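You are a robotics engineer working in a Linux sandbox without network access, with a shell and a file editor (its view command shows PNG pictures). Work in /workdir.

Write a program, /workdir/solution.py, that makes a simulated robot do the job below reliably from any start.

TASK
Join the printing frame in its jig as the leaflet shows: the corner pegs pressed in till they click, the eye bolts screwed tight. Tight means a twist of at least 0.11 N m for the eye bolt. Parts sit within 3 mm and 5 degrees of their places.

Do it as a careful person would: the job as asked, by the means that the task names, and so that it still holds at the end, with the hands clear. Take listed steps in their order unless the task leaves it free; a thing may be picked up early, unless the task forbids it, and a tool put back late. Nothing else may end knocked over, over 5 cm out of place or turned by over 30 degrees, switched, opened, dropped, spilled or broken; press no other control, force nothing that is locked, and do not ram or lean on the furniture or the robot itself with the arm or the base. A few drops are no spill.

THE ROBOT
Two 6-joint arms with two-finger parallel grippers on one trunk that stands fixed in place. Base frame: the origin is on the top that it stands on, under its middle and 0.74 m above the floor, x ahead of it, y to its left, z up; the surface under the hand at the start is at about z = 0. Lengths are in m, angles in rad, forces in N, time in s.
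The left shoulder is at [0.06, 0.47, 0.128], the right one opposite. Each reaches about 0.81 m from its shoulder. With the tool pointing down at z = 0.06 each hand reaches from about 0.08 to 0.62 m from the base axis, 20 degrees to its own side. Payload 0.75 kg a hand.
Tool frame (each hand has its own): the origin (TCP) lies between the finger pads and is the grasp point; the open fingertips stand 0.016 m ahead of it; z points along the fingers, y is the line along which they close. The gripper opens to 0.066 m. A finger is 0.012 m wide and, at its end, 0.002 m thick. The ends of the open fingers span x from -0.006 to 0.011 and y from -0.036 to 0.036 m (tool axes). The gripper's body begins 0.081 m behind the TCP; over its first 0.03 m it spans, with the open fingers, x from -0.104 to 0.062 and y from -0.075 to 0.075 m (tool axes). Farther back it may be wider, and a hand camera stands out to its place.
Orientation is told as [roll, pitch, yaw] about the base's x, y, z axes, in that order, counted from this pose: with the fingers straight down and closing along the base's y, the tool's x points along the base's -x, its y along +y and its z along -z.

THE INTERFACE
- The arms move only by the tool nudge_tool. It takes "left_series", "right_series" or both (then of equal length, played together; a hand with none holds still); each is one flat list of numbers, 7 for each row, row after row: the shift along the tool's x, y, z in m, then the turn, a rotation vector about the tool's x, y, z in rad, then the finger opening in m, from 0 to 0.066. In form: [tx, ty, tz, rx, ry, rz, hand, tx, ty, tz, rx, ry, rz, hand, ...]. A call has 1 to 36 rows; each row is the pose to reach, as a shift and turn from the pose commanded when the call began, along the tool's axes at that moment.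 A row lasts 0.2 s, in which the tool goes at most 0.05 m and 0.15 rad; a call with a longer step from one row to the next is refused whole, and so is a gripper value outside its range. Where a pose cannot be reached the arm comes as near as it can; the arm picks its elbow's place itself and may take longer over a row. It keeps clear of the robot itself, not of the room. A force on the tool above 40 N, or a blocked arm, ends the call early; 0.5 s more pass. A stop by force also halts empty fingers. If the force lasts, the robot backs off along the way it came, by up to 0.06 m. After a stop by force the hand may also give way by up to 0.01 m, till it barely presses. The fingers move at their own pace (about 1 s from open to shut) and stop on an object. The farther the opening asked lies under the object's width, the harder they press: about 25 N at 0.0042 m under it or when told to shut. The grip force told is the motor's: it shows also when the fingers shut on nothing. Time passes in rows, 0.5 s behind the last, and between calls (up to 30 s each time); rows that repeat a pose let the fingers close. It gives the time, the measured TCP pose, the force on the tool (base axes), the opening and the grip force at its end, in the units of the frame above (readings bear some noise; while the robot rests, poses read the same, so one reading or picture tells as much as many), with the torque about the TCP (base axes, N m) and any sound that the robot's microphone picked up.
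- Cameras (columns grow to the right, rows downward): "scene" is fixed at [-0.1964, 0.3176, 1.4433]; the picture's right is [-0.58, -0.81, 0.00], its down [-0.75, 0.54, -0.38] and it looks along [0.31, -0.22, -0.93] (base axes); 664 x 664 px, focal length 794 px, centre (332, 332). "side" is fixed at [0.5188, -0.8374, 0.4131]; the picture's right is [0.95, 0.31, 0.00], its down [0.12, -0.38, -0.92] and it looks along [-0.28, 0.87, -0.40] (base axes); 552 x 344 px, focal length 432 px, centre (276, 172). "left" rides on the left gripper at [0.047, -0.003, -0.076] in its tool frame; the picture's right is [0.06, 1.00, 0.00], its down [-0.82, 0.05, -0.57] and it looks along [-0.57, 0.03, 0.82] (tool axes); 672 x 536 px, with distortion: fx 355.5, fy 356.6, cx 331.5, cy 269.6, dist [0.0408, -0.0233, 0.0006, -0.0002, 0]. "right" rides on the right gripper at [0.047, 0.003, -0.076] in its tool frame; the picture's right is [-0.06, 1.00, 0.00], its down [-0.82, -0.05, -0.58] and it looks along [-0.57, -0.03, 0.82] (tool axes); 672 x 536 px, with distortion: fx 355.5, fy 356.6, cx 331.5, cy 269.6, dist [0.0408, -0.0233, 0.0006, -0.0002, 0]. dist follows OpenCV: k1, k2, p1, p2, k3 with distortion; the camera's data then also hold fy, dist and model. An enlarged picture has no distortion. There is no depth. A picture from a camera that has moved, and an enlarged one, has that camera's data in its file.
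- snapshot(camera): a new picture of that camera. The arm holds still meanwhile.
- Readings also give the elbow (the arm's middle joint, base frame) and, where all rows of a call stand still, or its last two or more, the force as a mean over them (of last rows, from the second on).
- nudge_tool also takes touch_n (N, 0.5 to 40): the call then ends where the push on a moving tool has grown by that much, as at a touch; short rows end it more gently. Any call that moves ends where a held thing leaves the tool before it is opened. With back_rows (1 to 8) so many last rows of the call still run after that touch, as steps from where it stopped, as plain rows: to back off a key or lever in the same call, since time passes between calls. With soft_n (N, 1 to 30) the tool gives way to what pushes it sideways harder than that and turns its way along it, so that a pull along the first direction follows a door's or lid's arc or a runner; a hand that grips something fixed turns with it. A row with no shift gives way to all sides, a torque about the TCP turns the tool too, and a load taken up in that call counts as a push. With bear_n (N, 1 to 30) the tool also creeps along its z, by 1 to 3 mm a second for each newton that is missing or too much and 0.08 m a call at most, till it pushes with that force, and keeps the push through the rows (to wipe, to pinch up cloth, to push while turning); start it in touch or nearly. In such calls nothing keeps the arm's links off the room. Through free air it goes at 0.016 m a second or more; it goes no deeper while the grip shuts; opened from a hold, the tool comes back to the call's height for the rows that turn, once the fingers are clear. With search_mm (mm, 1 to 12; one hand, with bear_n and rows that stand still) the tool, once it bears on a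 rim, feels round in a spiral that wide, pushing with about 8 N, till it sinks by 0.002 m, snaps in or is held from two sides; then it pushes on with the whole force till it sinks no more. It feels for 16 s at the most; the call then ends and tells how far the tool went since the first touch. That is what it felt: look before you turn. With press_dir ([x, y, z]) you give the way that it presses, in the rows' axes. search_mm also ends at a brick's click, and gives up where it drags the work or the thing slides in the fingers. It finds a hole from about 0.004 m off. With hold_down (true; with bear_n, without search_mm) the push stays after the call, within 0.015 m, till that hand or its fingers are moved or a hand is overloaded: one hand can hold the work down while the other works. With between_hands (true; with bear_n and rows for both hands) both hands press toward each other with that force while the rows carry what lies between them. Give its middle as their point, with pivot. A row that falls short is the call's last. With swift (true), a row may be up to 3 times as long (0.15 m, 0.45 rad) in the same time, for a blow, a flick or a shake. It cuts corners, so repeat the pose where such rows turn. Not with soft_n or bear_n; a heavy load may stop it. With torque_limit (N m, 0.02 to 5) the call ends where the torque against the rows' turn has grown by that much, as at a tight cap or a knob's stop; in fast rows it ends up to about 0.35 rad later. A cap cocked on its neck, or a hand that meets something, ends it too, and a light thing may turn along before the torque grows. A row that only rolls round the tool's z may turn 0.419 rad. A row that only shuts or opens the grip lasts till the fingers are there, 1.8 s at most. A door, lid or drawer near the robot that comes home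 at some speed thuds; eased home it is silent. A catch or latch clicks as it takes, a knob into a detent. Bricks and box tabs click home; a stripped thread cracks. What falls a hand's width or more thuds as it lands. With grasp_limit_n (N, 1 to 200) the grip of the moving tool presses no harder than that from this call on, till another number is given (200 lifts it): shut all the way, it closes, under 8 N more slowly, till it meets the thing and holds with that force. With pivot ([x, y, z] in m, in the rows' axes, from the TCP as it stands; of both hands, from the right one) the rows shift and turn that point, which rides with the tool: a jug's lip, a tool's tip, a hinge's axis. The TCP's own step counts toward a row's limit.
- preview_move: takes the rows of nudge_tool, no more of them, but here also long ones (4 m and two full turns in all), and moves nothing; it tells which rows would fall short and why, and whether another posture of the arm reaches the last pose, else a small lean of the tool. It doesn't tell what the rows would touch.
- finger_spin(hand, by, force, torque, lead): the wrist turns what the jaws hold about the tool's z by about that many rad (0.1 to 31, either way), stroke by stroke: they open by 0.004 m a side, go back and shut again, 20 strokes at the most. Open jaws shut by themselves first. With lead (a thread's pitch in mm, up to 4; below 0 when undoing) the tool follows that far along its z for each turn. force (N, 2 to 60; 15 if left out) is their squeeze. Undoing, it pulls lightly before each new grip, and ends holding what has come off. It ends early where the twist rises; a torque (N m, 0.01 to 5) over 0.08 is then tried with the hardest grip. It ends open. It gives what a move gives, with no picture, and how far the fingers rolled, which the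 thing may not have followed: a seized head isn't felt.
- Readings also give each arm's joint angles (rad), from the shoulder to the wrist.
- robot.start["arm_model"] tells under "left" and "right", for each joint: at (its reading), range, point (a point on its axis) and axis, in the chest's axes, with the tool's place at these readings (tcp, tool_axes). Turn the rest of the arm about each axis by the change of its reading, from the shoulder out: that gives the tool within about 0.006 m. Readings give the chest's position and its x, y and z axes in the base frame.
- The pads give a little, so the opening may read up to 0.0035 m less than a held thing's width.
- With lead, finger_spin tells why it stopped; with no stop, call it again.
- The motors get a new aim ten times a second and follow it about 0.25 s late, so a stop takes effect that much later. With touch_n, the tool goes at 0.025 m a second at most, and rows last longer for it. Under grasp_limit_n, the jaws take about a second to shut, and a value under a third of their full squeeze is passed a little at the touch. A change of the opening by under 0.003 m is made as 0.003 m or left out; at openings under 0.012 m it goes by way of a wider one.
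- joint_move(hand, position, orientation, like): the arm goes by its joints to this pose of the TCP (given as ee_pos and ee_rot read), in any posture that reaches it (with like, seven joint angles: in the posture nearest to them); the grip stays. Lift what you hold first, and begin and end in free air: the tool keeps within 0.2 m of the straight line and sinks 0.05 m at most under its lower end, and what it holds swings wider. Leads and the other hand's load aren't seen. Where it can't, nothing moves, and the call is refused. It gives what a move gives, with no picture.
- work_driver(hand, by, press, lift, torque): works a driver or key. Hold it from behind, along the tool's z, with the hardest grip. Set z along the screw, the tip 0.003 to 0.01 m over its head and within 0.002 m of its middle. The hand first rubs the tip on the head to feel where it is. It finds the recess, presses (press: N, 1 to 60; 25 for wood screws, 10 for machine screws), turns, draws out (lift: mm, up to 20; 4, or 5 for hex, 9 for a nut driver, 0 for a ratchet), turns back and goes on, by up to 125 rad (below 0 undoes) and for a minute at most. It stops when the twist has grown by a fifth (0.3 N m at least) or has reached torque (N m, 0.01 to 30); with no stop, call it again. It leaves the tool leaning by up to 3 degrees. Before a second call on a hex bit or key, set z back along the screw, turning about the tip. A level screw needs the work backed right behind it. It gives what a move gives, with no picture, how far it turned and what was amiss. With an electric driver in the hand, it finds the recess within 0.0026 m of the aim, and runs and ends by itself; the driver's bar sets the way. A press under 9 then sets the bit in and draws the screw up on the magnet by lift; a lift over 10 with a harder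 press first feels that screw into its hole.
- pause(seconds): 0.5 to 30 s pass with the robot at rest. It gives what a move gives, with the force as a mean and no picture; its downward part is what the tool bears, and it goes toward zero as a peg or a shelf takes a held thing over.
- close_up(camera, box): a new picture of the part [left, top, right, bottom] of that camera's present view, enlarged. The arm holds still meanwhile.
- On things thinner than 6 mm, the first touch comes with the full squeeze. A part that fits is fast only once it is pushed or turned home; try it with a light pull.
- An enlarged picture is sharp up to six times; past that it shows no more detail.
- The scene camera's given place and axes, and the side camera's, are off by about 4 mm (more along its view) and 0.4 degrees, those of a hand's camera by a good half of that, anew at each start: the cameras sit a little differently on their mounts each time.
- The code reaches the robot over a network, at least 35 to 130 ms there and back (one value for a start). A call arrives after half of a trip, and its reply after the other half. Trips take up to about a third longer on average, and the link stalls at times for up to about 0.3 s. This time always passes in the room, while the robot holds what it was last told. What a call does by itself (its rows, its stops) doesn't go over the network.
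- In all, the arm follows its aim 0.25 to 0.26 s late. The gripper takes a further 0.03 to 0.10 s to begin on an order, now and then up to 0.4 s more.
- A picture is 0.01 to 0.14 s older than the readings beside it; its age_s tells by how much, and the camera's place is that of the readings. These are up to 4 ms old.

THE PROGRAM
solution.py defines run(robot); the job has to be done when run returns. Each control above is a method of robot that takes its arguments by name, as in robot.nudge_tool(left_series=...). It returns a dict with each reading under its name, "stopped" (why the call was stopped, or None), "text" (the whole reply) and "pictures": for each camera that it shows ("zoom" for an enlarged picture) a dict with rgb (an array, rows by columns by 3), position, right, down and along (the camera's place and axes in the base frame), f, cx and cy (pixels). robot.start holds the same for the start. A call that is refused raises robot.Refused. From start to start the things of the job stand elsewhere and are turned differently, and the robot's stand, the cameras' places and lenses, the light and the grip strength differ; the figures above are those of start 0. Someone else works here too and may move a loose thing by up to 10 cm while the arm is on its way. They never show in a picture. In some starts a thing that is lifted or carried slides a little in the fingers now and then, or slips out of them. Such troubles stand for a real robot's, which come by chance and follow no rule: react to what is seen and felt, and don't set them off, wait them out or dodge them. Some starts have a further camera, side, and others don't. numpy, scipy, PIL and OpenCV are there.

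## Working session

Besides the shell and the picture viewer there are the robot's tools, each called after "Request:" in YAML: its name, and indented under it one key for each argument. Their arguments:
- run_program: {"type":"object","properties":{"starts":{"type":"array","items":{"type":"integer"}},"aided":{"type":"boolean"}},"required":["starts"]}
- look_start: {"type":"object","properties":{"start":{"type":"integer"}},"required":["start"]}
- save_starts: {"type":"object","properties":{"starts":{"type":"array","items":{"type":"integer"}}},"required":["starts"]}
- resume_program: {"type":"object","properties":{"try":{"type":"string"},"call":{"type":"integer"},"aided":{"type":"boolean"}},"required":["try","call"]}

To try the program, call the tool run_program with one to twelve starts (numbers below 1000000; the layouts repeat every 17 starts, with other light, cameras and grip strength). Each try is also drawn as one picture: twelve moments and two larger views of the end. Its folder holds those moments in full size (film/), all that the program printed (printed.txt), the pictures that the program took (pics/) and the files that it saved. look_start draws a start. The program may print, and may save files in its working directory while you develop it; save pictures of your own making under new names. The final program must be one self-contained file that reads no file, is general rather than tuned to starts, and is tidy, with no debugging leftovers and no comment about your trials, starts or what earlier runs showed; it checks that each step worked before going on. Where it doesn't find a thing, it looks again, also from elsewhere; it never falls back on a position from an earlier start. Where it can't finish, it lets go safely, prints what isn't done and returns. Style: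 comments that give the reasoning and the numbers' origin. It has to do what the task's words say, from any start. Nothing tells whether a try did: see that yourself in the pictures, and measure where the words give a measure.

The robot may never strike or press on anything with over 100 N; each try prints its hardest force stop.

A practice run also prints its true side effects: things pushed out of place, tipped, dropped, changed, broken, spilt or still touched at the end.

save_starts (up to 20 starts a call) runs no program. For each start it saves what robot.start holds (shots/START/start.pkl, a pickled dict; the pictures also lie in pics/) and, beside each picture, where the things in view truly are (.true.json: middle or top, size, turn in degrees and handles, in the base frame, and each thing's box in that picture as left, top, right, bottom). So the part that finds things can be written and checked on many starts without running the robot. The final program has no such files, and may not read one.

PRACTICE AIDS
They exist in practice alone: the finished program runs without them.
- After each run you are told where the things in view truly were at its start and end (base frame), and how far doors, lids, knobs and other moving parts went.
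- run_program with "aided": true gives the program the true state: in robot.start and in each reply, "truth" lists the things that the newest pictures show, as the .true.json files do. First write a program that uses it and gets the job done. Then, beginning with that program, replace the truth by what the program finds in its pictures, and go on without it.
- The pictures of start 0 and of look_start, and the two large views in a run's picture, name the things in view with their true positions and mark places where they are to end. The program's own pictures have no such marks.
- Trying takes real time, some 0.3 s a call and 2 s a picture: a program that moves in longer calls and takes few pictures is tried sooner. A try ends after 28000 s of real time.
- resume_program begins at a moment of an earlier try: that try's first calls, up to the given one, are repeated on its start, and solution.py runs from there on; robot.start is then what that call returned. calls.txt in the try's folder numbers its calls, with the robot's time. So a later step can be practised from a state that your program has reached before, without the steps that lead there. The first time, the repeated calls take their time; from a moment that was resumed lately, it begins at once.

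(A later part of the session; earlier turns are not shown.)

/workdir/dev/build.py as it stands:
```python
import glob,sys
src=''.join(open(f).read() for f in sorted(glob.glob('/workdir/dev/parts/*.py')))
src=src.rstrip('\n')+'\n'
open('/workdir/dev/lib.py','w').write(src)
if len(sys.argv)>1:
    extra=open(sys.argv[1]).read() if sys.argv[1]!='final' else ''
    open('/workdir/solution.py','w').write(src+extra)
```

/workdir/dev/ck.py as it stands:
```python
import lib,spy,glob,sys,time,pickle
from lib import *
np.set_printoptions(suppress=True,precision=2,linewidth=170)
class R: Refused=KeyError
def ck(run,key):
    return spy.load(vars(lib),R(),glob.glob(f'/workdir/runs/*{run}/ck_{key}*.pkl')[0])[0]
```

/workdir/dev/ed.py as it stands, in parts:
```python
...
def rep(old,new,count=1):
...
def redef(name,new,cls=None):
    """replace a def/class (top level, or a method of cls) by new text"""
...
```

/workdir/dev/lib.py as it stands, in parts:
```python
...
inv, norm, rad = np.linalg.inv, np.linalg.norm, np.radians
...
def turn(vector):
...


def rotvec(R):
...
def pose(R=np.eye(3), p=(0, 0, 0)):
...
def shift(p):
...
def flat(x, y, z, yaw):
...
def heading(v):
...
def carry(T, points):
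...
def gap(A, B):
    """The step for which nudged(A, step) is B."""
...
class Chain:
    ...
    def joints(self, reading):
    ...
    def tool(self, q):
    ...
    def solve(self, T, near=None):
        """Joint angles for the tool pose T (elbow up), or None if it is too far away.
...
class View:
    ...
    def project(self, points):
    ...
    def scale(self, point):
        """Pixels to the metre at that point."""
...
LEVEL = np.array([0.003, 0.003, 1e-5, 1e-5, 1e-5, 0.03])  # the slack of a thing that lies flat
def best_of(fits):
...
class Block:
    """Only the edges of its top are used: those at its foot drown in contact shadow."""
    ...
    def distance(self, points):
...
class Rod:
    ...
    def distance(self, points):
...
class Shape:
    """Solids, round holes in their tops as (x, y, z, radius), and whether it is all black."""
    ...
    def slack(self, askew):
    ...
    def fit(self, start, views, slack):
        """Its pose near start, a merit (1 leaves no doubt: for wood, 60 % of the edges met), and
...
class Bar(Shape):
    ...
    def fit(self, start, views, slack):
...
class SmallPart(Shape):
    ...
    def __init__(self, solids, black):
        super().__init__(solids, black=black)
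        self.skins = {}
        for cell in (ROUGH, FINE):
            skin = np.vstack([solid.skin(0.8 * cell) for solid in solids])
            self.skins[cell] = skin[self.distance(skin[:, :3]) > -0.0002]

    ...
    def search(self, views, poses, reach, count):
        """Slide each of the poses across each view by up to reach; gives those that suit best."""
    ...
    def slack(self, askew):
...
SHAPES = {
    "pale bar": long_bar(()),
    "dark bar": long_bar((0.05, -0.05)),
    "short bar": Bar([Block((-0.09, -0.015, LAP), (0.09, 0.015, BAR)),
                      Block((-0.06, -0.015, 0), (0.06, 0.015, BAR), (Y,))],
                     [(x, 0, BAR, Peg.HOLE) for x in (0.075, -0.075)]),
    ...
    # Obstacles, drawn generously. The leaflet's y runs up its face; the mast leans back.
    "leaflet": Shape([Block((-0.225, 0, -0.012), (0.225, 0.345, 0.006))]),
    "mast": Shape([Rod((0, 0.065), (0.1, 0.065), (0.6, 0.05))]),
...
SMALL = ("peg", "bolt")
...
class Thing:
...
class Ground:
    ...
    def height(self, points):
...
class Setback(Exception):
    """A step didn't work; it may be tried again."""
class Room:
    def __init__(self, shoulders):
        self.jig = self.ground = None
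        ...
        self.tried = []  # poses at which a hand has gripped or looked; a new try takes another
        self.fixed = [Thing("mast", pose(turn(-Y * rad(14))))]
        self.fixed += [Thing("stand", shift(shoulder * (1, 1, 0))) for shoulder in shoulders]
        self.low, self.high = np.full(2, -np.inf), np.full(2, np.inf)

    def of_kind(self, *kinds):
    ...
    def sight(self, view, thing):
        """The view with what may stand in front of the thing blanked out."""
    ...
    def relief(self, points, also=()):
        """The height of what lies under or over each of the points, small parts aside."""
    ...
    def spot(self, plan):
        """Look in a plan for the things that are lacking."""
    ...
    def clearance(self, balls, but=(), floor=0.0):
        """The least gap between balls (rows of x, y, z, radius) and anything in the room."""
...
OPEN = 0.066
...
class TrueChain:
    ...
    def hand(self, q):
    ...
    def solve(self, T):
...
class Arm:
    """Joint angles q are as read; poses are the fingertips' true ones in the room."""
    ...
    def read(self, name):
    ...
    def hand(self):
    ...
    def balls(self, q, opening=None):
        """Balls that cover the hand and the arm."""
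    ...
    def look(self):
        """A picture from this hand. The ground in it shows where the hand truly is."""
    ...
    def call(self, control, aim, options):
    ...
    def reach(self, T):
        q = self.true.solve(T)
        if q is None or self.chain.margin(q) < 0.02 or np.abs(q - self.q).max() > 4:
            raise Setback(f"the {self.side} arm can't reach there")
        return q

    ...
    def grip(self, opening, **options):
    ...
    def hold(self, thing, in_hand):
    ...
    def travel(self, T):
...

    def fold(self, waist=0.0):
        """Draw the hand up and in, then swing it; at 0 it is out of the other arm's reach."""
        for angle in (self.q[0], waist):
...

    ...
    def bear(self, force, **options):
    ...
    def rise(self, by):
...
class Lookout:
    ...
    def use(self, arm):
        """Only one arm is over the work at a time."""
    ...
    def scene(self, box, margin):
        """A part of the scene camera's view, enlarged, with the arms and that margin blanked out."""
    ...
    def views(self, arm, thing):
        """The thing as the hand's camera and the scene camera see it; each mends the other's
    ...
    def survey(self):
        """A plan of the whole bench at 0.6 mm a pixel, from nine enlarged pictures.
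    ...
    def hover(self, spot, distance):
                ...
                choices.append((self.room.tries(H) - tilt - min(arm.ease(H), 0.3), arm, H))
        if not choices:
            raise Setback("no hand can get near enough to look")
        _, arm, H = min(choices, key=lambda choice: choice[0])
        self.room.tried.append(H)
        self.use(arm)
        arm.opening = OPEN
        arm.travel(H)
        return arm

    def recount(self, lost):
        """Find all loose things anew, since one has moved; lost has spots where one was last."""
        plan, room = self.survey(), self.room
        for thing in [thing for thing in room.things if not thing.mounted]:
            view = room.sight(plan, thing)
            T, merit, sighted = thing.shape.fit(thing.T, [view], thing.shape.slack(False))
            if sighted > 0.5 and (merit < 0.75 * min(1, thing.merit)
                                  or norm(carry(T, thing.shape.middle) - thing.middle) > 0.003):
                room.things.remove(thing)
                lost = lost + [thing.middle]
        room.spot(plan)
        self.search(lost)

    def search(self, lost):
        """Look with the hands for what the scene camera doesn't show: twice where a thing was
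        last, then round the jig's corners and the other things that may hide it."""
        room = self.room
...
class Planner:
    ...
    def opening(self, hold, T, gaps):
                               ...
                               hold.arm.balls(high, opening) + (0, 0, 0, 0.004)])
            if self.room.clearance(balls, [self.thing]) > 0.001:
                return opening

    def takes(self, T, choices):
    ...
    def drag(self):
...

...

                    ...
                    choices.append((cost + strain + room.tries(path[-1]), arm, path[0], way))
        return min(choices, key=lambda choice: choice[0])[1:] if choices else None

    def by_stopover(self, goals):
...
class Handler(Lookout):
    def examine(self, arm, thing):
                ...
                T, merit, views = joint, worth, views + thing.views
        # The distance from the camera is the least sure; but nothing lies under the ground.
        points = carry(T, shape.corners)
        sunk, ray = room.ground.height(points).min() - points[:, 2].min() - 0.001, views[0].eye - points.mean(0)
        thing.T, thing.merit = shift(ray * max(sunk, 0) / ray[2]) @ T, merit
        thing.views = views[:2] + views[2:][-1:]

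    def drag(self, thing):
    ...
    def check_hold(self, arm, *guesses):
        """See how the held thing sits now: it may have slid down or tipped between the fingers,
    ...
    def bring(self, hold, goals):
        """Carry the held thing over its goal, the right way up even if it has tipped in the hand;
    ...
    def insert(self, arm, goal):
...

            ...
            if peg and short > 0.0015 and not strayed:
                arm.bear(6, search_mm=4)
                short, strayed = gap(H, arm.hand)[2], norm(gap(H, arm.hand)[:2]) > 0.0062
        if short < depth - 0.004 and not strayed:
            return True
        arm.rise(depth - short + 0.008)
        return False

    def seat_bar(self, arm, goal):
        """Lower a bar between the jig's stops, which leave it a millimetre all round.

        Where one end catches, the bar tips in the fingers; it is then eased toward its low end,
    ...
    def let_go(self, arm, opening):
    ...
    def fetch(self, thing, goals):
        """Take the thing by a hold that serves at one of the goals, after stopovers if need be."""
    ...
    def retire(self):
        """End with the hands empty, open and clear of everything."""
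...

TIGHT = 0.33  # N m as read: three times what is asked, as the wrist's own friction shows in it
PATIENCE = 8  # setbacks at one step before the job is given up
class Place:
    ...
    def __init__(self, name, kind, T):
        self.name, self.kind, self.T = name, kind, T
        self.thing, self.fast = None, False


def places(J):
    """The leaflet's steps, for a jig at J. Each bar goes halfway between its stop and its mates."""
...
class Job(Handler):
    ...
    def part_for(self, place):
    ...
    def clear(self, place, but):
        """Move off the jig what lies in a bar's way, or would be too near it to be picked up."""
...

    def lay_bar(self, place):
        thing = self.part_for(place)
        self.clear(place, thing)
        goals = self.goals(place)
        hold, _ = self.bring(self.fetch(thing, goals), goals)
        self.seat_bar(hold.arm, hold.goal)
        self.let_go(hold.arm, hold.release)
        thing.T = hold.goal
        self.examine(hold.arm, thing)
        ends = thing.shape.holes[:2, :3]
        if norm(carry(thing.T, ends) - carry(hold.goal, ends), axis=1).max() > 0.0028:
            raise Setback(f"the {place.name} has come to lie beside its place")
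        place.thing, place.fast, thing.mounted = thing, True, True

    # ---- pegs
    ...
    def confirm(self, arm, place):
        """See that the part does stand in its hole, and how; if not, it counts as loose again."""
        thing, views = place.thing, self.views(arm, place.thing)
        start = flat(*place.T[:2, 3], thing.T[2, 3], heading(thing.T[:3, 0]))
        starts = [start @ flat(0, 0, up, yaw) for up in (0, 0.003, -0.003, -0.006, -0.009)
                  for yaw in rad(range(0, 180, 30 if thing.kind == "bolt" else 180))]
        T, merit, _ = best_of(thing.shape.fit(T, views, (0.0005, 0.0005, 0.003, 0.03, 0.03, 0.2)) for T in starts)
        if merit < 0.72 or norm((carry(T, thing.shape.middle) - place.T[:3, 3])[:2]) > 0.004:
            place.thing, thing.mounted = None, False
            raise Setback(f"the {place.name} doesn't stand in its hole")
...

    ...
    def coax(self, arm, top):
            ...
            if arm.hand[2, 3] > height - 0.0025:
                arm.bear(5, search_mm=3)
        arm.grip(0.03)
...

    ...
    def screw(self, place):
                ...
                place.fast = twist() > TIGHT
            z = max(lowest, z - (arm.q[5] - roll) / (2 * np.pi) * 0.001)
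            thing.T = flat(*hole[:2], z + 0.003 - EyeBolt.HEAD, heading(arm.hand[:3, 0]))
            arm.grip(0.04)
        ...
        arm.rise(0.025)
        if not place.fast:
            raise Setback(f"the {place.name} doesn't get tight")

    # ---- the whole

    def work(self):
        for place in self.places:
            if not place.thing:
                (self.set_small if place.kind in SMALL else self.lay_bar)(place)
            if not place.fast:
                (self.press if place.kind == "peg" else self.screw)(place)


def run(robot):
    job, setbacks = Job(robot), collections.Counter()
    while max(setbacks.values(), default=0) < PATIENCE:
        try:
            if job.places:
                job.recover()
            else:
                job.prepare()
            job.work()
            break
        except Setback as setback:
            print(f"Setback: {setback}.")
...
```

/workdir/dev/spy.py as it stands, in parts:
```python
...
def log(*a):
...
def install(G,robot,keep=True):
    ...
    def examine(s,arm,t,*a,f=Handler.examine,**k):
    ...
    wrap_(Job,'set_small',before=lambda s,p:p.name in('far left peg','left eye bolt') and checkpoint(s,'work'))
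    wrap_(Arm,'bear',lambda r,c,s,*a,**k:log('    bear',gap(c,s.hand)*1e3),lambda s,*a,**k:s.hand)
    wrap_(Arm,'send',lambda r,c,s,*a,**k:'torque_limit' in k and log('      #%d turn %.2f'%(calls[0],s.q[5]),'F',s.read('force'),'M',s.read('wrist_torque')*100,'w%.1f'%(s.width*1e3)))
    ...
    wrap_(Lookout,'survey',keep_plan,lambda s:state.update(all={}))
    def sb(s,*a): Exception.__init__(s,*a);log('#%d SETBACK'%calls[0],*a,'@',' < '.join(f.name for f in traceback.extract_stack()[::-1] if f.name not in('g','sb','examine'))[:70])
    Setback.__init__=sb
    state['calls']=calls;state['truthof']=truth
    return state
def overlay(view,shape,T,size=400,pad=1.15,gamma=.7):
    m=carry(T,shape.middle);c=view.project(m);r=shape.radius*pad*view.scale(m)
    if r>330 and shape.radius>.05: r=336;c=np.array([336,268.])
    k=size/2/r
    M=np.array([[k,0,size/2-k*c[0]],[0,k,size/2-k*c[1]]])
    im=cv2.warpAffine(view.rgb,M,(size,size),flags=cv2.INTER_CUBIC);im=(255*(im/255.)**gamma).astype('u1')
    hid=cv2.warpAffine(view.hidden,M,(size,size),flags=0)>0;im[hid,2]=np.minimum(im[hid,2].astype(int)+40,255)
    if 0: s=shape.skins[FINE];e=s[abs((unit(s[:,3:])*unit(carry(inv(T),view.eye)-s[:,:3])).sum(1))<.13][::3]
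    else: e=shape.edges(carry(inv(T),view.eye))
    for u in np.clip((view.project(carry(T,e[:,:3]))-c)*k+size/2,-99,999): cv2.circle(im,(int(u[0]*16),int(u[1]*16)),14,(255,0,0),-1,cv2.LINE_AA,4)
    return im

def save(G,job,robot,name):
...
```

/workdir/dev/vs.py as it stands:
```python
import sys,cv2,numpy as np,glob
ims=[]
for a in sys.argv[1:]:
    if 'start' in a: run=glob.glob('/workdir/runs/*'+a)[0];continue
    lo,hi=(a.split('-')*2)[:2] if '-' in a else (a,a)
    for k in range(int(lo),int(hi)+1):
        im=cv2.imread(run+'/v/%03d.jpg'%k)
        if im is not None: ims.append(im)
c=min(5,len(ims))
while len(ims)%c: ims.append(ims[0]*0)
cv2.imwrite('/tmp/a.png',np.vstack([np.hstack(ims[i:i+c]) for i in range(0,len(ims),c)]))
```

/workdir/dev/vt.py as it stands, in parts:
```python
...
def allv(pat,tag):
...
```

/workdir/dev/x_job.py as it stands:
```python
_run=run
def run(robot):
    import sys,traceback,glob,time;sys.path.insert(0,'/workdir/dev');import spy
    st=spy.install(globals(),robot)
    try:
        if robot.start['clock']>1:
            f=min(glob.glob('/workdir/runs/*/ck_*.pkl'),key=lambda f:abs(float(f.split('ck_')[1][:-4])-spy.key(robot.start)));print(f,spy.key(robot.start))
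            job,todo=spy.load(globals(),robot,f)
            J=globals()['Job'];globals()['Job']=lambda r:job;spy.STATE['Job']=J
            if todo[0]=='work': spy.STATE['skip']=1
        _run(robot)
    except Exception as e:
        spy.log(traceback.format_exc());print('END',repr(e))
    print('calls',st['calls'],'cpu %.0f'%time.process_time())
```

View /workdir/runs/035_start2/film.png

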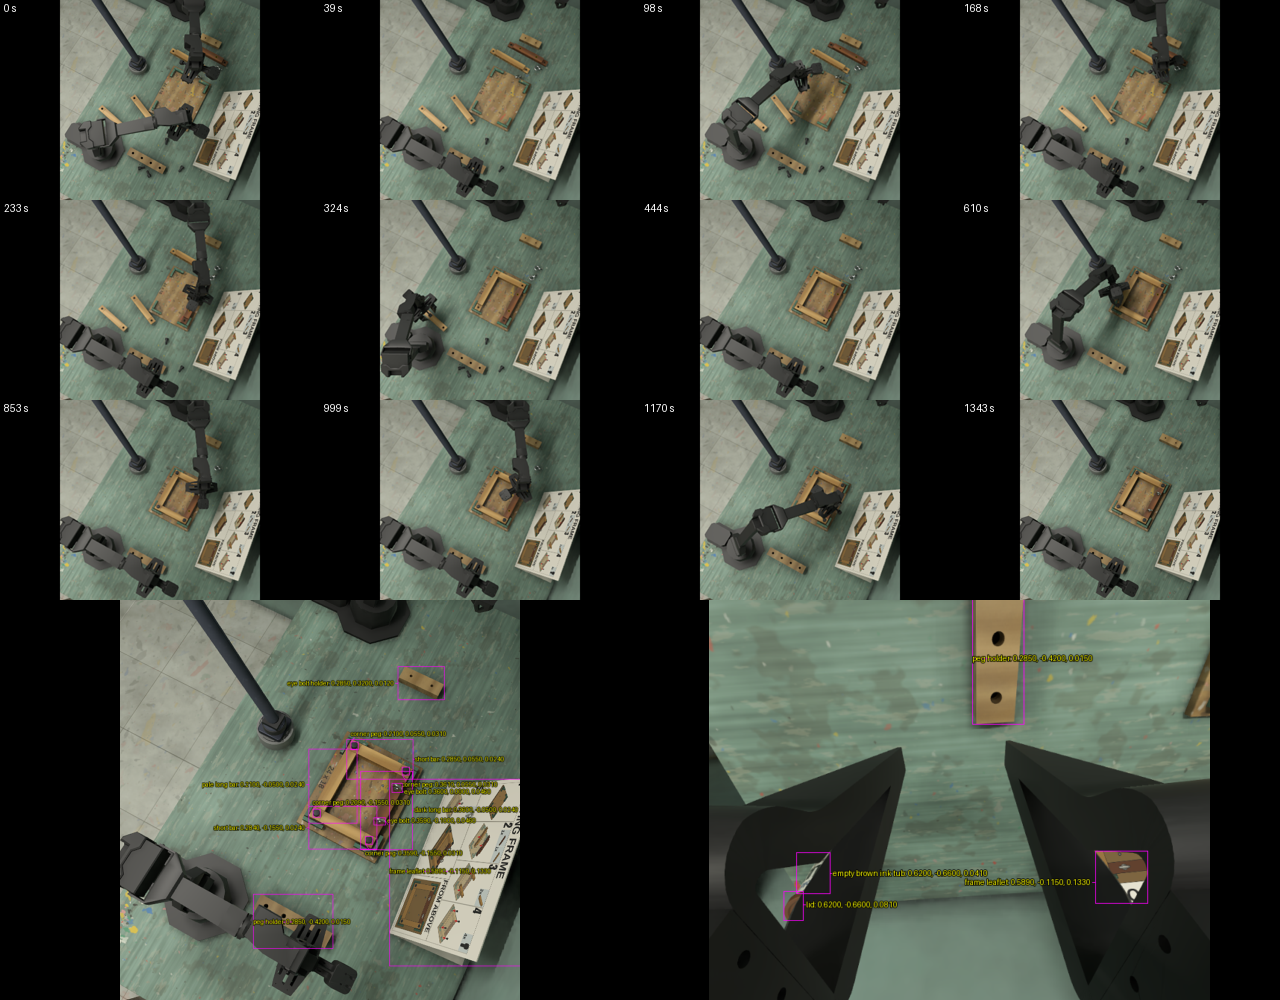

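```bash
cd /workdir/dev; cat > t_clear.py <<'E'
from ck import *
import re,os
for run in sys.argv[1:]:
    job=ck(run,'');room=job.room
    d=np.loadtxt(glob.glob(f'/workdir/runs/*{run}/joints.txt')[0])
    L=[l for l in open(glob.glob(f'/workdir/runs/*{run}/log.txt')[0]) if re.search(r'#\d+ (step|push)',l)]
    lf=[t for t in room.fixed if t.kind=='leaflet'][0];print(run,lf.T[:3,3],heading(lf.T[:3,0])*57.3,room.jig.T[:2,3])
    out=[]
    for l,r in zip(L,d):
        b=job.arms[1-int(r[0])].balls(r[26:32],.03);c=lf.distance(b[:,:3])-b[:,3]
        out.append((round(c.min()*1e3),c.argmin()-len(b),carry(inv(lf.T),b[c.argmin(),:3]),' '.join(l.split())[:90]))
    for o in sorted(out,key=lambda o:o[0])[:(8 if len(sys.argv)<3 else 1)]: print('  ',*o)
E
./py t_clear.py 035_start2; ./py t_clear.py 035_start{1,10,12,14,15}; sed -n '/#311 travel/,/#330/p' ../runs/035_start2/log.txt | sed 's/  */ /g' | cut -c1-120 | grep -e travel -e innov -e took
```

```text
035_start2 [ 0.48 -0.12  0.  ] -86.85789866121596 [ 0.28 -0.05]
   0 -16 [0.19 0.09 0.04] #326 step r z4.5 [0.5 0.4 0.9 3.1 3.1 4.7] F [-1.7 -0.7 1.5] M3 w32.2
   0 -16 [0.19 0.09 0.04] #327 step r z4.5 [1. 0.5 0.6 5.1 2.7 6.6] F [-0.4 0.3 5.6] M-2 w32.4
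   1 -16 [0.19 0.09 0.04] #321 step r z4.5 [-0.4 0.4 0.9 -4.1 -5. -4.1] F [-4.5 -1.8 4.5] M11 w32.4
   1 -16 [0.19 0.09 0.04] #322 step r z4.5 [-0.3 0.4 0.9 -4.1 -5. -4.1] F [-4.8 -0.7 5.1] M10 w32.4
   1 -16 [0.19 0.09 0.04] #323 step r z4.5 [-0.3 0.5 0.8 -3.7 -3.5 -1.3] F [-1.5 -0.4 4.9] M5 w32.6
   1 -16 [0.19 0.09 0.04] #324 step r z4.5 [-0.3 0.4 0.9 -1.3 -2.4 -1.5] F [-3.5 -1.2 3.9] M2 w32.4
   1 -16 [0.19 0.09 0.04] #325 step r z4.5 [-0.2 0.5 0.8 -2. -0.6 -0.7] F [-5. -1. 6.1] M19 w32.4
   3 -16 [0.19 0.09 0.04] #320 step r z7.5 [ 0.3 0.6 1.2 -2. -10.1 -5.3] F [-0.5 0.4 2.7] M5 w32.2 *
035_start1 [ 0.48 -0.01  0.  ] -88.79964515057745 [ 0.33 -0.  ]
   55 -69 [-0.02 -0.01  0.06] #85 step l z20.2 [-0.6 0.4 1.4 2.4 1. -0.5] F [-2.4 3.7 -0.3] M-3 w29.2 *
035_start10 [0.49 0.06 0.  ] -95.4549471819254 [0.29 0.01]
   4 -11 [0.16 0.07 0.04] #366 step r z4.2 [0. 1. 0.1 2.6 0.2 2.4] F [ 1.3 0.8 -1. ] M2 w31.9
035_start12 [0.49 0.03 0.  ] -91.13634228025948 [0.29 0.05]
   20 -14 [0.15 0.08 0.06] #301 step r z6.3 [-0.3 -0.9 -0.9 -6.5 2.2 2.9] F [-1.8 -1.1 1.8] M4 w32.0
035_start14 [0.54 0.05 0.  ] -90.89430498533801 [0.34 0.09]
   5 -82 [0.17 0.   0.01] #430 step r z4.7 [-0.2 0.7 -1. 5. 1.7 2.4] F [ 4. 3.6 -1.2] M3 w32.0
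035_start15 [0.5  0.06 0.  ] -88.39069697960316 [0.29 0.14]
   17 -69 [-0.09 -0.    0.02] #66 step l z1.8 [ 0.2 0.3 -0.8 -0.7 -0.3 -0.3] F [-0.1 0.7 -0.1] M6 w28.2 *
 #311 travel right [ 450.9 -367.6 50.6] tilt 0.65
 innov right [-0.2 -0.1 0.2 0.3 1. -0.9]
```

```bash
cd /workdir/dev; ./sb 035_start5 1 9 0 130; ./py vs.py 035_start5 37-40;  grep -h -B1 "grip 0.0 -> 2[78]\.[0-9] " ../runs/03[45]*/log.txt | grep step | sed 's/  */ /g; s/\[ /[/g' | awk '{gsub(/\[|\]|z/," "); printf "%.1f(%s) ", $4+$7, $14}'
```

```text
 #547 step l z17.1 [0.4 -0.4 0.4 1.3 -0.6 -4.] F [-0.5 -0.8 1.1] M1 w42.3 *
 #548 step l z12.2 [0.7 -0.1 0.7 1.3 -0.6 -4.] F [1.2 -0.3 0.4] M1 w42.3 *
 #549 step l z7.2 [0.4 0.3 0.5 0.3 -0.8 -0.1] F [-0.2 0.2 1.5] M-2 w42.3 *
 lower left 0.5
 #550 step l z4.2 [0.6 0.2 -0. 0.2 -0.7 0.9] F [0. 0.2 0.4] M-1 w42.3 
 #551 step l z4.2 [0.2 0.7 -0.6 1.6 1.7 2.9] F [-0.7 0. -0.9] M-2 w42.3 
 #552 step l z4.2 [-0.2 -0.1 0.2 0.5 -1.7 -2.2] F [3.4 -2.3 -1.3] M1 w42.3 
 #553 grip 0.0 -> 7.9 32.9 moved [1.6 -1.5 4.3 -7.5 -11.2 -0.2]
 #554 grip 42.0 -> 42.0 0.0 moved [-1.1 0.5 0.2 1.9 4.6 0.1]
#554 SETBACK the fingers missed a bolt @ take < fetch < set_small
3.0(3.2) 4.1(0.5) 1.2(-1.8) 15.4(0.9) 9.1(-0.4) 8.6(1.) 9.1(-0.3) 12.3(0.9) 14.2(-1.7) 2.1(0.5) 1.6(0.) 1.5(-0.3) 37.5(0.6) 15.7(-0.4) 1.5(-1.2) 1.4(1.7) 8.3(1.) 9.2(1.1) 1.0(-0.2) 1.3(-1.3) 1.3(1.4) 2.0(0.9) 13.9(0.2) 1.3(-0.3) 0.9(1.) 1.0(1.5) 0.8(4.1) 0.7(-0.7) 12.2(-0.4) 11.0(-0.1) 9.2(0.4) 1.1(0.7) 2.5(0.7) 0.6(-0.6) 8.9(0.2) 9.0(0.4) 1.5(-1.2) 0.5(-1.3) 7.1(-0.7) 8.8(1.8) 7.4(-2.) 13.0(0.7) 0.5(1.3) 2.0(0.) 8.8(-0.7) 9.5(0.) 9.2(0.7) 1.1(-2.) 1.0(0.2) 
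```

View /tmp/a.png

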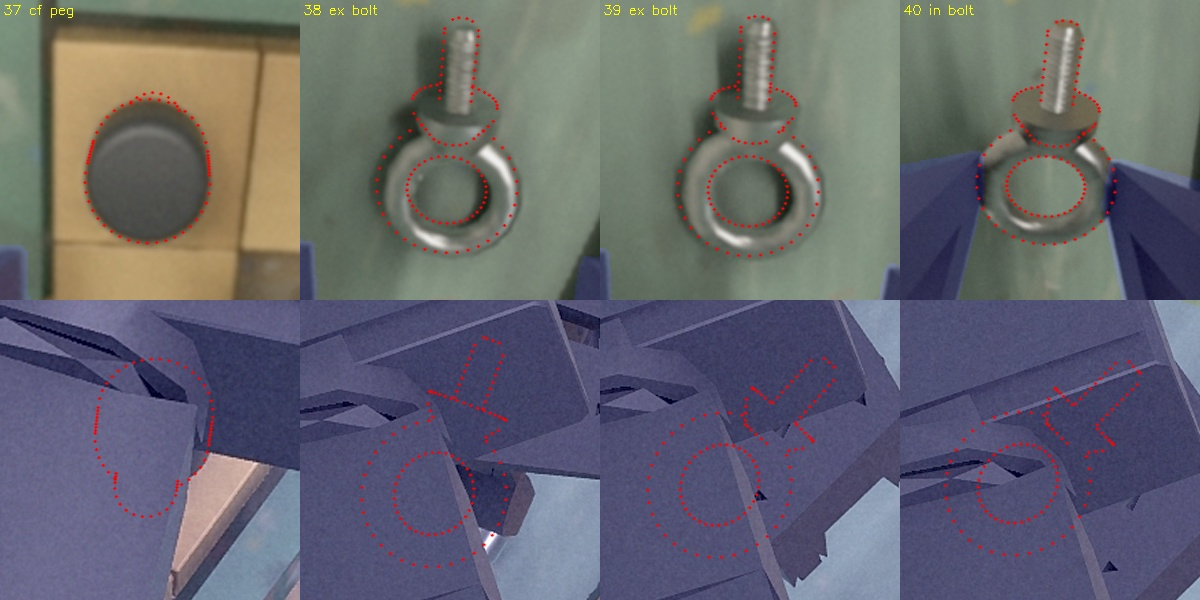

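```bash
cd /workdir/dev; grep -l -i crack ../runs/03*/log.txt; cat > e_tmp.py <<'E'
from ed import *
rep('''        # The distance from the camera is the least sure; but nothing lies under the ground.
        points = carry(T, shape.corners)
        sunk, ray = room.ground.height(points).min() - points[:, 2].min() - 0.001, views[0].eye - points.mean(0)
        thing.T, thing.merit = shift(ray * max(sunk, 0) / ray[2]) @ T, merit
        thing.views = views[:2] + views[2:][-1:]
''','''        thing.T, thing.merit, thing.views = T, merit, views[:2] + views[2:][-1:]
        if thing.kind in SMALL and not thing.askew:
            # Its distance from the camera is the least sure; on level ground that is known.
            head, under = carry(T, Z * shape.HEAD), room.relief(thing.points)
            lack, ray = under.max() + shape.HEAD_HEIGHT - head[2], views[0].eye - head
            if np.ptp(under) == 0 and abs(lack) < 0.005:
                thing.T = shift(ray * lack / ray[2]) @ T
''')
rep('''Shape([Block((-0.225, 0, -0.012), (0.225, 0.345, 0.006))])''','''Shape([Block((-0.225, 0, -0.012), (0.225, 0.345, 0.006)),
                      Block((-0.235, 0.04, 0), (0.235, 0.345, 0.018))])''')
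rep("np.abs(q - self.q).max() > 4:","np.abs(q - self.q).max() > 4.5:")
rep('''    def fold(self, waist=0.0):
''','''    def permits(self, T):
        """The robot keeps a hand off its own stand by a margin of up to 4 cm, so there it is asked."""
        q = self.true.solve(T)
        balls = self.balls(q)
        if min((thing.distance(balls[:, :3]) - balls[:, 3]).min() for thing in self.room.stands) > 0.04:
            return True
        return "no clear posture" not in self.robot.preview_move(**self.rows([q]))["text"]

    def fold(self, waist=0.0):
''')
redef('send','''
    def rows(self, aims):
        """Rows count from the pose last commanded, which is self.aim's."""
        steps = [inv(self.chain.tool(self.aim)) @ self.chain.tool(aim) for aim in aims]
        return {f"{self.side}_series": np.ravel([(*T[:3, 3], *rotvec(T), self.opening) for T in steps]).tolist()}

    def send(self, aims, **options):
        return self.call(self.robot.nudge_tool, aims[-1], self.rows(aims) | options)
''','Arm')
rep('''        self.fixed = [Thing("mast", pose(turn(-Y * rad(14))))]
        self.fixed += [Thing("stand", shift(shoulder * (1, 1, 0))) for shoulder in shoulders]
''','''        self.stands = [Thing("stand", shift(shoulder * (1, 1, 0))) for shoulder in shoulders]
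        self.fixed = self.stands + [Thing("mast", pose(turn(-Y * rad(14))))]
''')
rep('''            if self.room.clearance(balls, [self.thing]) > 0.001:
                return opening
''','''            if self.room.clearance(balls, [self.thing]) > 0.001:
                return opening if hold.arm.permits(T @ hold.grasp) else None
''')
rep('''        return min(choices, key=lambda choice: choice[0])[1:] if choices else None
''','''        for _, arm, H, way in sorted(choices, key=lambda choice: choice[0]):
            if arm.permits(H) and arm.permits(shift(way) @ H):
                return arm, H, way
''')
rep('''        if not choices:
            raise Setback("no hand can get near enough to look")
        _, arm, H = min(choices, key=lambda choice: choice[0])
        self.room.tried.append(H)
        self.use(arm)
        arm.opening = OPEN
        arm.travel(H)
        return arm
''','''        for _, arm, H in sorted(choices, key=lambda choice: choice[0]):
            if arm.permits(H):
                self.room.tried.append(H)
                self.use(arm)
                arm.opening = OPEN
                arm.travel(H)
                return arm
        raise Setback("no hand can get near enough to look")
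''')
redef('bear','''
    def feel(self, force, width):
        """Bear down and feel round for a hole (width in mm). That may end with the hand pushing
        sideways, so that it would jump on opening: it is relaxed afterwards."""
        down = -Z @ self.chain.tool(self.aim)[:3, :3]
        self.send([self.aim] * 3, bear_n=force, press_dir=down.tolist(), search_mm=width)
        self.rise(0)
''','Arm')
rep("arm.bear(6, search_mm=4)","arm.feel(6, 4)")
rep("arm.bear(5, search_mm=3)","arm.feel(5, 3)")
rep('''        self.skins = {}
''','''        self.head, self.skins = Shape(solids[1:], black=black), {}
''')
E
./py e_tmp.py; sed -i "s/wrap_(Arm,'bear'/wrap_(Arm,'feel'/" spy.py; sed -i 's/^class R: Refused=KeyError/class R:\n    Refused=KeyError\n    def preview_move(s,**k): return dict(text="")/' ck.py; ./py build.py x_job.py; cat > t_tmp.py <<'E'
from vt import *
for kind in SMALL:
  sh=SHAPES[kind].head;out=[]
  for d in allv('03[345]*','cf '+kind):
    T0=d['T0'];start=flat(*T0[:3,3],heading(T0[:3,0]))
    starts=[start@flat(0,0,up,yaw) for up in (0,.003,-.003,-.006,-.009) for yaw in rad(range(0,180,30 if kind=='bolt' else 180))]
    T,m,s=best_of(sh.fit(T,d['views'],(.001,.001,.003,.02,.02,.2)) for T in starts)
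    out.append((round(m,2),d['f'][14:-4].replace('_start','_'),round(s,2),round(T[2,3]*1e3),round(norm((carry(T,sh.middle)-T0[:3,3])[:2])*1e3,1)))
  out.sort();print(kind,len(out),np.percentile([o[0] for o in out],(25,50,75)),np.percentile([o[3] for o in out],(0,10,50,90,100)),max(o[4] for o in out))
  for o in out[:7]: print('  ',*o)
E
./py t_tmp.py
```

```text
peg 49 [1.59 1.65 1.67] [16. 18. 20. 21. 22.] 3.3
   0.3 034_3/v/023 1.0 19 0.9
   1.28 035_12/v/038 1.0 18 1.1
   1.33 035_14/v/038 1.0 21 1.5
   1.49 035_10/v/033 1.0 16 1.5
   1.51 034_0/v/028 1.0 21 2.5
   1.52 035_10/v/026 1.0 21 0.1
   1.53 034_3/v/028 1.0 19 3.3
bolt 22 [1.19 1.28 1.34] [25.  26.2 29.  30.9 32. ] 1.6
   1.07 035_12/v/046 1.0 26 1.0
   1.07 035_12/v/051 1.0 29 0.3
   1.09 034_3/v/051 1.0 25 1.6
   1.14 035_1/v/042 1.0 28 1.4
   1.14 035_14/v/064 1.0 30 0.2
   1.19 034_0/v/043 1.0 28 0.2
   1.19 035_2/v/047 1.0 28 0.8
```

```bash
cd /workdir/dev; cat > t_screw.py <<'E'
import glob,re,sys,numpy as np
for f in sorted(glob.glob('/workdir/runs/%s*/log.txt'%sys.argv[1])):
    s=open(f).read()
    for m in re.finditer(r'SCREW (\w+).*?(?=SET_SMALL|SETBACK|PUT_ASIDE)',s,re.S):
        t=m.group(0);M=[int(x) for x in re.findall(r' M(-?\d+) w[3-7]\.',t)];w=[float(x) for x in re.findall(r'grip 0.0 -> ([\d.]+)',t)]
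        if not w: continue
        F=np.array([[float(x) for x in g.split()] for g in re.findall(r'F \[(.*?)\]',t)])
        print(f[14:-8],m.group(1),'strokes',len(w),'w',min(w),max(w),'free M',np.percentile(np.abs(M[:-12]),(50,100)),'last',*M[-7:],'Fmax',np.abs(F).max(0),'stops',t.count('torque grew'))
E
./py t_screw.py '03[45]'
```

```text
034_start0 left strokes 13 w 4.1 5.8 free M [2. 9.] last 25 22 21 23 24 29 36 Fmax [ 5.2  5.6 11.5] stops 1
034_start0 right strokes 13 w 4.1 5.8 free M [2. 8.] last 19 22 21 20 19 28 38 Fmax [6.  8.6 6.6] stops 1
034_start3 left strokes 13 w 4.8 5.2 free M [ 2. 10.] last 17 25 22 20 22 29 40 Fmax [ 5.  6. 10.] stops 1
035_start1 left strokes 13 w 5.0 5.6 free M [3. 8.] last 23 18 21 22 24 24 34 Fmax [ 6.   8.7 10.1] stops 1
035_start1 right strokes 13 w 4.0 5.6 free M [2.5 6. ] last 21 22 22 23 17 17 34 Fmax [ 4.1  5.1 11.2] stops 1
035_start10 left strokes 13 w 3.9 5.7 free M [2. 5.] last 24 21 24 24 17 21 34 Fmax [ 5.8  6.5 11.1] stops 1
035_start10 right strokes 13 w 3.7 5.5 free M [2. 6.] last 20 20 23 17 22 33 41 Fmax [ 4.9  6.4 10.5] stops 1
035_start11 left strokes 13 w 4.0 5.6 free M [ 2. 13.] last 19 22 20 21 24 22 36 Fmax [ 6.   5.1 11.7] stops 1
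035_start11 right strokes 13 w 5.6 5.6 free M [ 2. 16.] last 22 22 21 22 21 32 35 Fmax [ 4.7  7.1 12.7] stops 1
035_start12 left strokes 13 w 3.9 5.1 free M [ 2. 12.] last 23 23 20 19 22 22 41 Fmax [ 4.4  5.2 10.5] stops 1
035_start12 right strokes 13 w 3.9 5.5 free M [1. 6.] last 22 22 23 24 18 33 39 Fmax [ 5.6  9.  10.8] stops 1
035_start14 left strokes 13 w 4.1 5.8 free M [ 3. 12.] last 20 22 22 19 21 21 41 Fmax [ 4.   3.9 11.1] stops 1
035_start14 right strokes 13 w 4.1 5.6 free M [2. 6.] last 23 24 22 20 20 21 34 Fmax [4.1 4.9 7. ] stops 1
035_start15 left strokes 13 w 4.1 5.4 free M [ 3. 18.] last 18 24 22 19 19 25 34 Fmax [ 4.   4.3 10.7] stops 0
035_start15 right strokes 13 w 3.7 5.4 free M [3. 7.] last 21 22 23 20 22 33 37 Fmax [ 5.6  6.  10.9] stops 1
035_start2 left strokes 13 w 4.0 5.4 free M [ 2. 17.] last 20 20 22 21 21 16 34 Fmax [4.5 6.7 9.3] stops 1
035_start2 right strokes 13 w 3.8 5.0 free M [3. 8.] last 21 20 21 20 22 28 39 Fmax [ 3.4  4.4 11. ] stops 1
035_start5 left strokes 13 w 3.9 5.5 free M [ 2. 10.] last 13 18 21 22 23 33 45 Fmax [ 5.   4.2 10. ] stops 1
035_start5 right strokes 12 w 5.5 5.7 free M [2. 7.] last 19 22 23 20 26 33 38 Fmax [ 5.1  6.7 10.5] stops 1
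035_start6 left strokes 12 w 3.9 5.2 free M [ 2. 13.] last 19 19 21 20 23 22 37 Fmax [ 7.3  7.9 12.3] stops 1
035_start6 right strokes 12 w 5.2 5.7 free M [2. 9.] last 15 21 23 21 24 19 36 Fmax [ 4.6  6.2 12. ] stops 1
```

```bash
cd /workdir/dev; cat > e_tmp.py <<'E'
from ed import *
rep('''        T, merit, _ = best_of(thing.shape.fit(T, views, (0.0005, 0.0005, 0.003, 0.03, 0.03, 0.2)) for T in starts)
        if merit < 0.72 or norm((carry(T, thing.shape.middle) - place.T[:3, 3])[:2]) > 0.004:
''','''        T, merit, _ = best_of(head.fit(T, views, (0.001, 0.001, 0.003, 0.02, 0.02, 0.2)) for T in starts)
        if merit < 0.8 or norm((carry(T, head.middle) - place.T[:3, 3])[:2]) > 0.005:
''')
rep('''        thing, views = place.thing, self.views(arm, place.thing)
''','''        thing, head, views = place.thing, place.thing.shape.head, self.views(arm, place.thing)
''')
rep('''        if short < depth - 0.004 and not strayed:
            return True
        arm.rise(depth - short + 0.008)
''','''        if short < depth - 0.004 and not strayed:
            return True
        # It may have slid down in the fingers instead, and a bolt that has bitten mustn't be pulled.
        self.check_hold(arm, goal)
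        if arm.held.merit > 0.8 and norm(gap(goal, arm.held.T)[:5] * (1, 1, 1, 0.03, 0.03)) < 0.0035:
            return True
        arm.rise(depth - short + 0.008)
''')
rep('''TIGHT = 0.33  # N m as read: three times what is asked, as the wrist's own friction shows in it''',
'''TIGHT = 0.3  # N m as read: well over the 0.11 asked, as up to 0.1 of the wrist's friction is in it''')
rep('''        self.thing, self.fast = None, False
''','''        self.thing, self.fast, self.turns = None, False, 0.0

    def holds(self, T):
        """Whether a bar at T has both ends within 2.8 mm of this place, either way round."""
        ends = SHAPES[self.kind].holes[:2, :3]
        return T[2, 2] > 0.99 and any(norm(carry(T, ends[::way]) - carry(self.T, ends), axis=1).max() < 0.0028
                                      for way in (1, -1))
''')
rep('''            z = max(lowest, z - (arm.q[5] - roll) / (2 * np.pi) * 0.001)
''','''            turns = (arm.q[5] - roll) / (2 * np.pi)
            z, place.turns = max(lowest, z - turns * 0.001), place.turns + turns
''')
rep('''        if not place.fast:
            raise Setback(f"the {place.name} doesn't get tight")
''','''        place.fast = place.fast and place.turns > 4
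        if not place.fast:
            raise Setback(f"the {place.name} isn't home and tight after {place.turns:.1f} turns")
''')
redef('lay_bar','''
    def lay_bar(self, place):
        thing, goals = self.part_for(place), self.goals(place)
        if not place.holds(thing.T):
            self.clear(place, thing)
            hold, _ = self.bring(self.fetch(thing, goals), goals)
            self.seat_bar(hold.arm, hold.goal)
            self.let_go(hold.arm, hold.release)
            thing.T = hold.goal
            self.examine(hold.arm, thing)
        if not place.holds(thing.T):
            raise Setback(f"the {place.name} has come to lie beside its place")
        place.thing, place.fast, thing.mounted = thing, True, True
''','Job')
redef('recount','''
    def recount(self, lost):
        """Find the things anew, since one has moved; lost has the spots where one was last.
        Until a peg is in, even the bars in the jig may have been knocked out of place."""
        plan, room = self.survey(), self.room
        pinned = any(thing.mounted for thing in room.of_kind("peg"))
        for thing in [thing for thing in room.things if not (thing.mounted and pinned)]:
            view = room.sight(plan, thing)
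            T, merit, sighted = thing.shape.fit(thing.T, [view], thing.shape.slack(False))
            if sighted > 0.5 and (merit < 0.75 * min(1, thing.merit)
                                  or norm(carry(T, thing.shape.middle) - thing.middle) > 0.003):
                room.things.remove(thing)
                lost = lost + [thing.middle]
        room.spot(plan)
        self.search(lost)
''','Lookout')
redef('work','''
    def work(self):
        for place in self.places:
            if place.thing not in self.room.things:
                place.thing, place.fast = None, False
                (self.set_small if place.kind in SMALL else self.lay_bar)(place)
            if not place.fast:
                (self.press if place.kind == "peg" else self.screw)(place)

    def inspect(self):
        """A last look, with the hands clear: each part has to show within 3 mm of its place."""
        self.use(None)
        view = self.scene_of(self.room.jig)
        for place, drawn in zip(self.places, places(self.room.jig.T)):
            thing = place.thing
            shape = thing.shape.head if thing.kind in SMALL else thing.shape
            T, merit, sighted = shape.fit(thing.T, [self.room.sight(view, thing)], LEVEL)
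            place.fast = sighted < 0.3 or merit > 0.6 and norm(gap(T, drawn.T)[:2]) < 0.003
''','Job')
redef('views','''
    def scene_of(self, thing):
        """A box of 112 pixels is enlarged six times, which is as far as it stays sharp."""
        size = self.whole.hidden.shape[::-1]
        half = max(56, (thing.shape.radius + 0.02) * self.whole.scale(thing.middle))
        centre = np.clip(self.whole.project(thing.middle), half, np.subtract(size, half))
        return self.scene(np.r_[centre - half, centre + half], 0.0015)

    def views(self, arm, thing):
        """The thing as the hand's camera and the scene camera see it; each mends the other's
        poor sense of depth."""
        return [self.room.sight(view, thing) for view in (arm.look(), self.scene_of(thing))]
''','Lookout')
redef('run','''
def run(robot):
    job, setbacks = Job(robot), collections.Counter()
    try:
        while max(setbacks.values(), default=0) < PATIENCE:
            try:
                (job.recover if job.places else job.prepare)()
                job.work()
                job.inspect()
                break
            except (Setback, ValueError, IndexError, cv2.error) as setback:  # or a fit has failed
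                print(f"Setback: {setback}.")
                setbacks[sum(place.fast for place in job.places)] += 1
    finally:
        job.retire()
    left = [place.name for place in job.places if not place.fast]
    print("The frame is joined." if job.places and not left else f"Not done: {', '.join(left) or 'all of it'}.")
''')
E
./py e_tmp.py
python3 - <<'E'
s=open('/workdir/dev/spy.py').read()
s=s.replace("    Setback.__init__=sb\n","""    Setback.__init__=sb
    for n in('recover','prepare','work','inspect'):
        def tb(s,f=getattr(Job,n)):
            try: return f(s)
            except Setback: raise
            except Exception: log('SETBACK CRASH',traceback.format_exc());raise
        setattr(Job,n,tb)
    def ins(s,f=Job.inspect):
        F0=G['fit_edges']
        def fe(sh,T0,*a,**k): r=F0(sh,T0,*a,**k);log('  final',gap(T0,r[0])[:2]*1e3,carry(inv(s.room.jig.T),r[0][:3,3])*1e3,'%.2f %.2f'%(r[1]/.6,r[2]));return r
        G['fit_edges']=fe
        try: f(s)
        finally: G['fit_edges']=F0
    Job.inspect=ins
""").replace("if f.name not in('g','sb','examine')","if f.name not in('g','sb','examine','tb')")
open('/workdir/dev/spy.py','w').write(s)
s=open('/workdir/dev/x_job.py').read()
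s=s.replace("    try:\n        if robot.start","""    rng=np.random.default_rng(int(time.time()*1000)%100000);drops=collections.Counter();f0=Arm.follow
    def follow(s,path):
        k=s.held and (s.held.kind if s.held.kind in SMALL else 'bar')
        if k and drops[k]<dict(bar=4,peg=2,bolt=2)[k] and rng.random()<.5 and not any(f.name=='put_aside' for f in traceback.extract_stack()):
            drops[k]+=1;f0(s,path[:max(1,int(len(path)*rng.uniform(.15,1)))]);spy.log('DROP',s.held.kind,s.hand[:3,3]*1e3)
            s.grip(OPEN);s.grip(0)
            if s.held: raise Setback('dropped')
        f0(s,path)
    Arm.follow=follow
    try:
        if robot.start""")
open('/workdir/dev/x_drop.py','w').write(s)
E
./py build.py x_drop.py; ./py -c "import lib"
```

```text
(no output)
```

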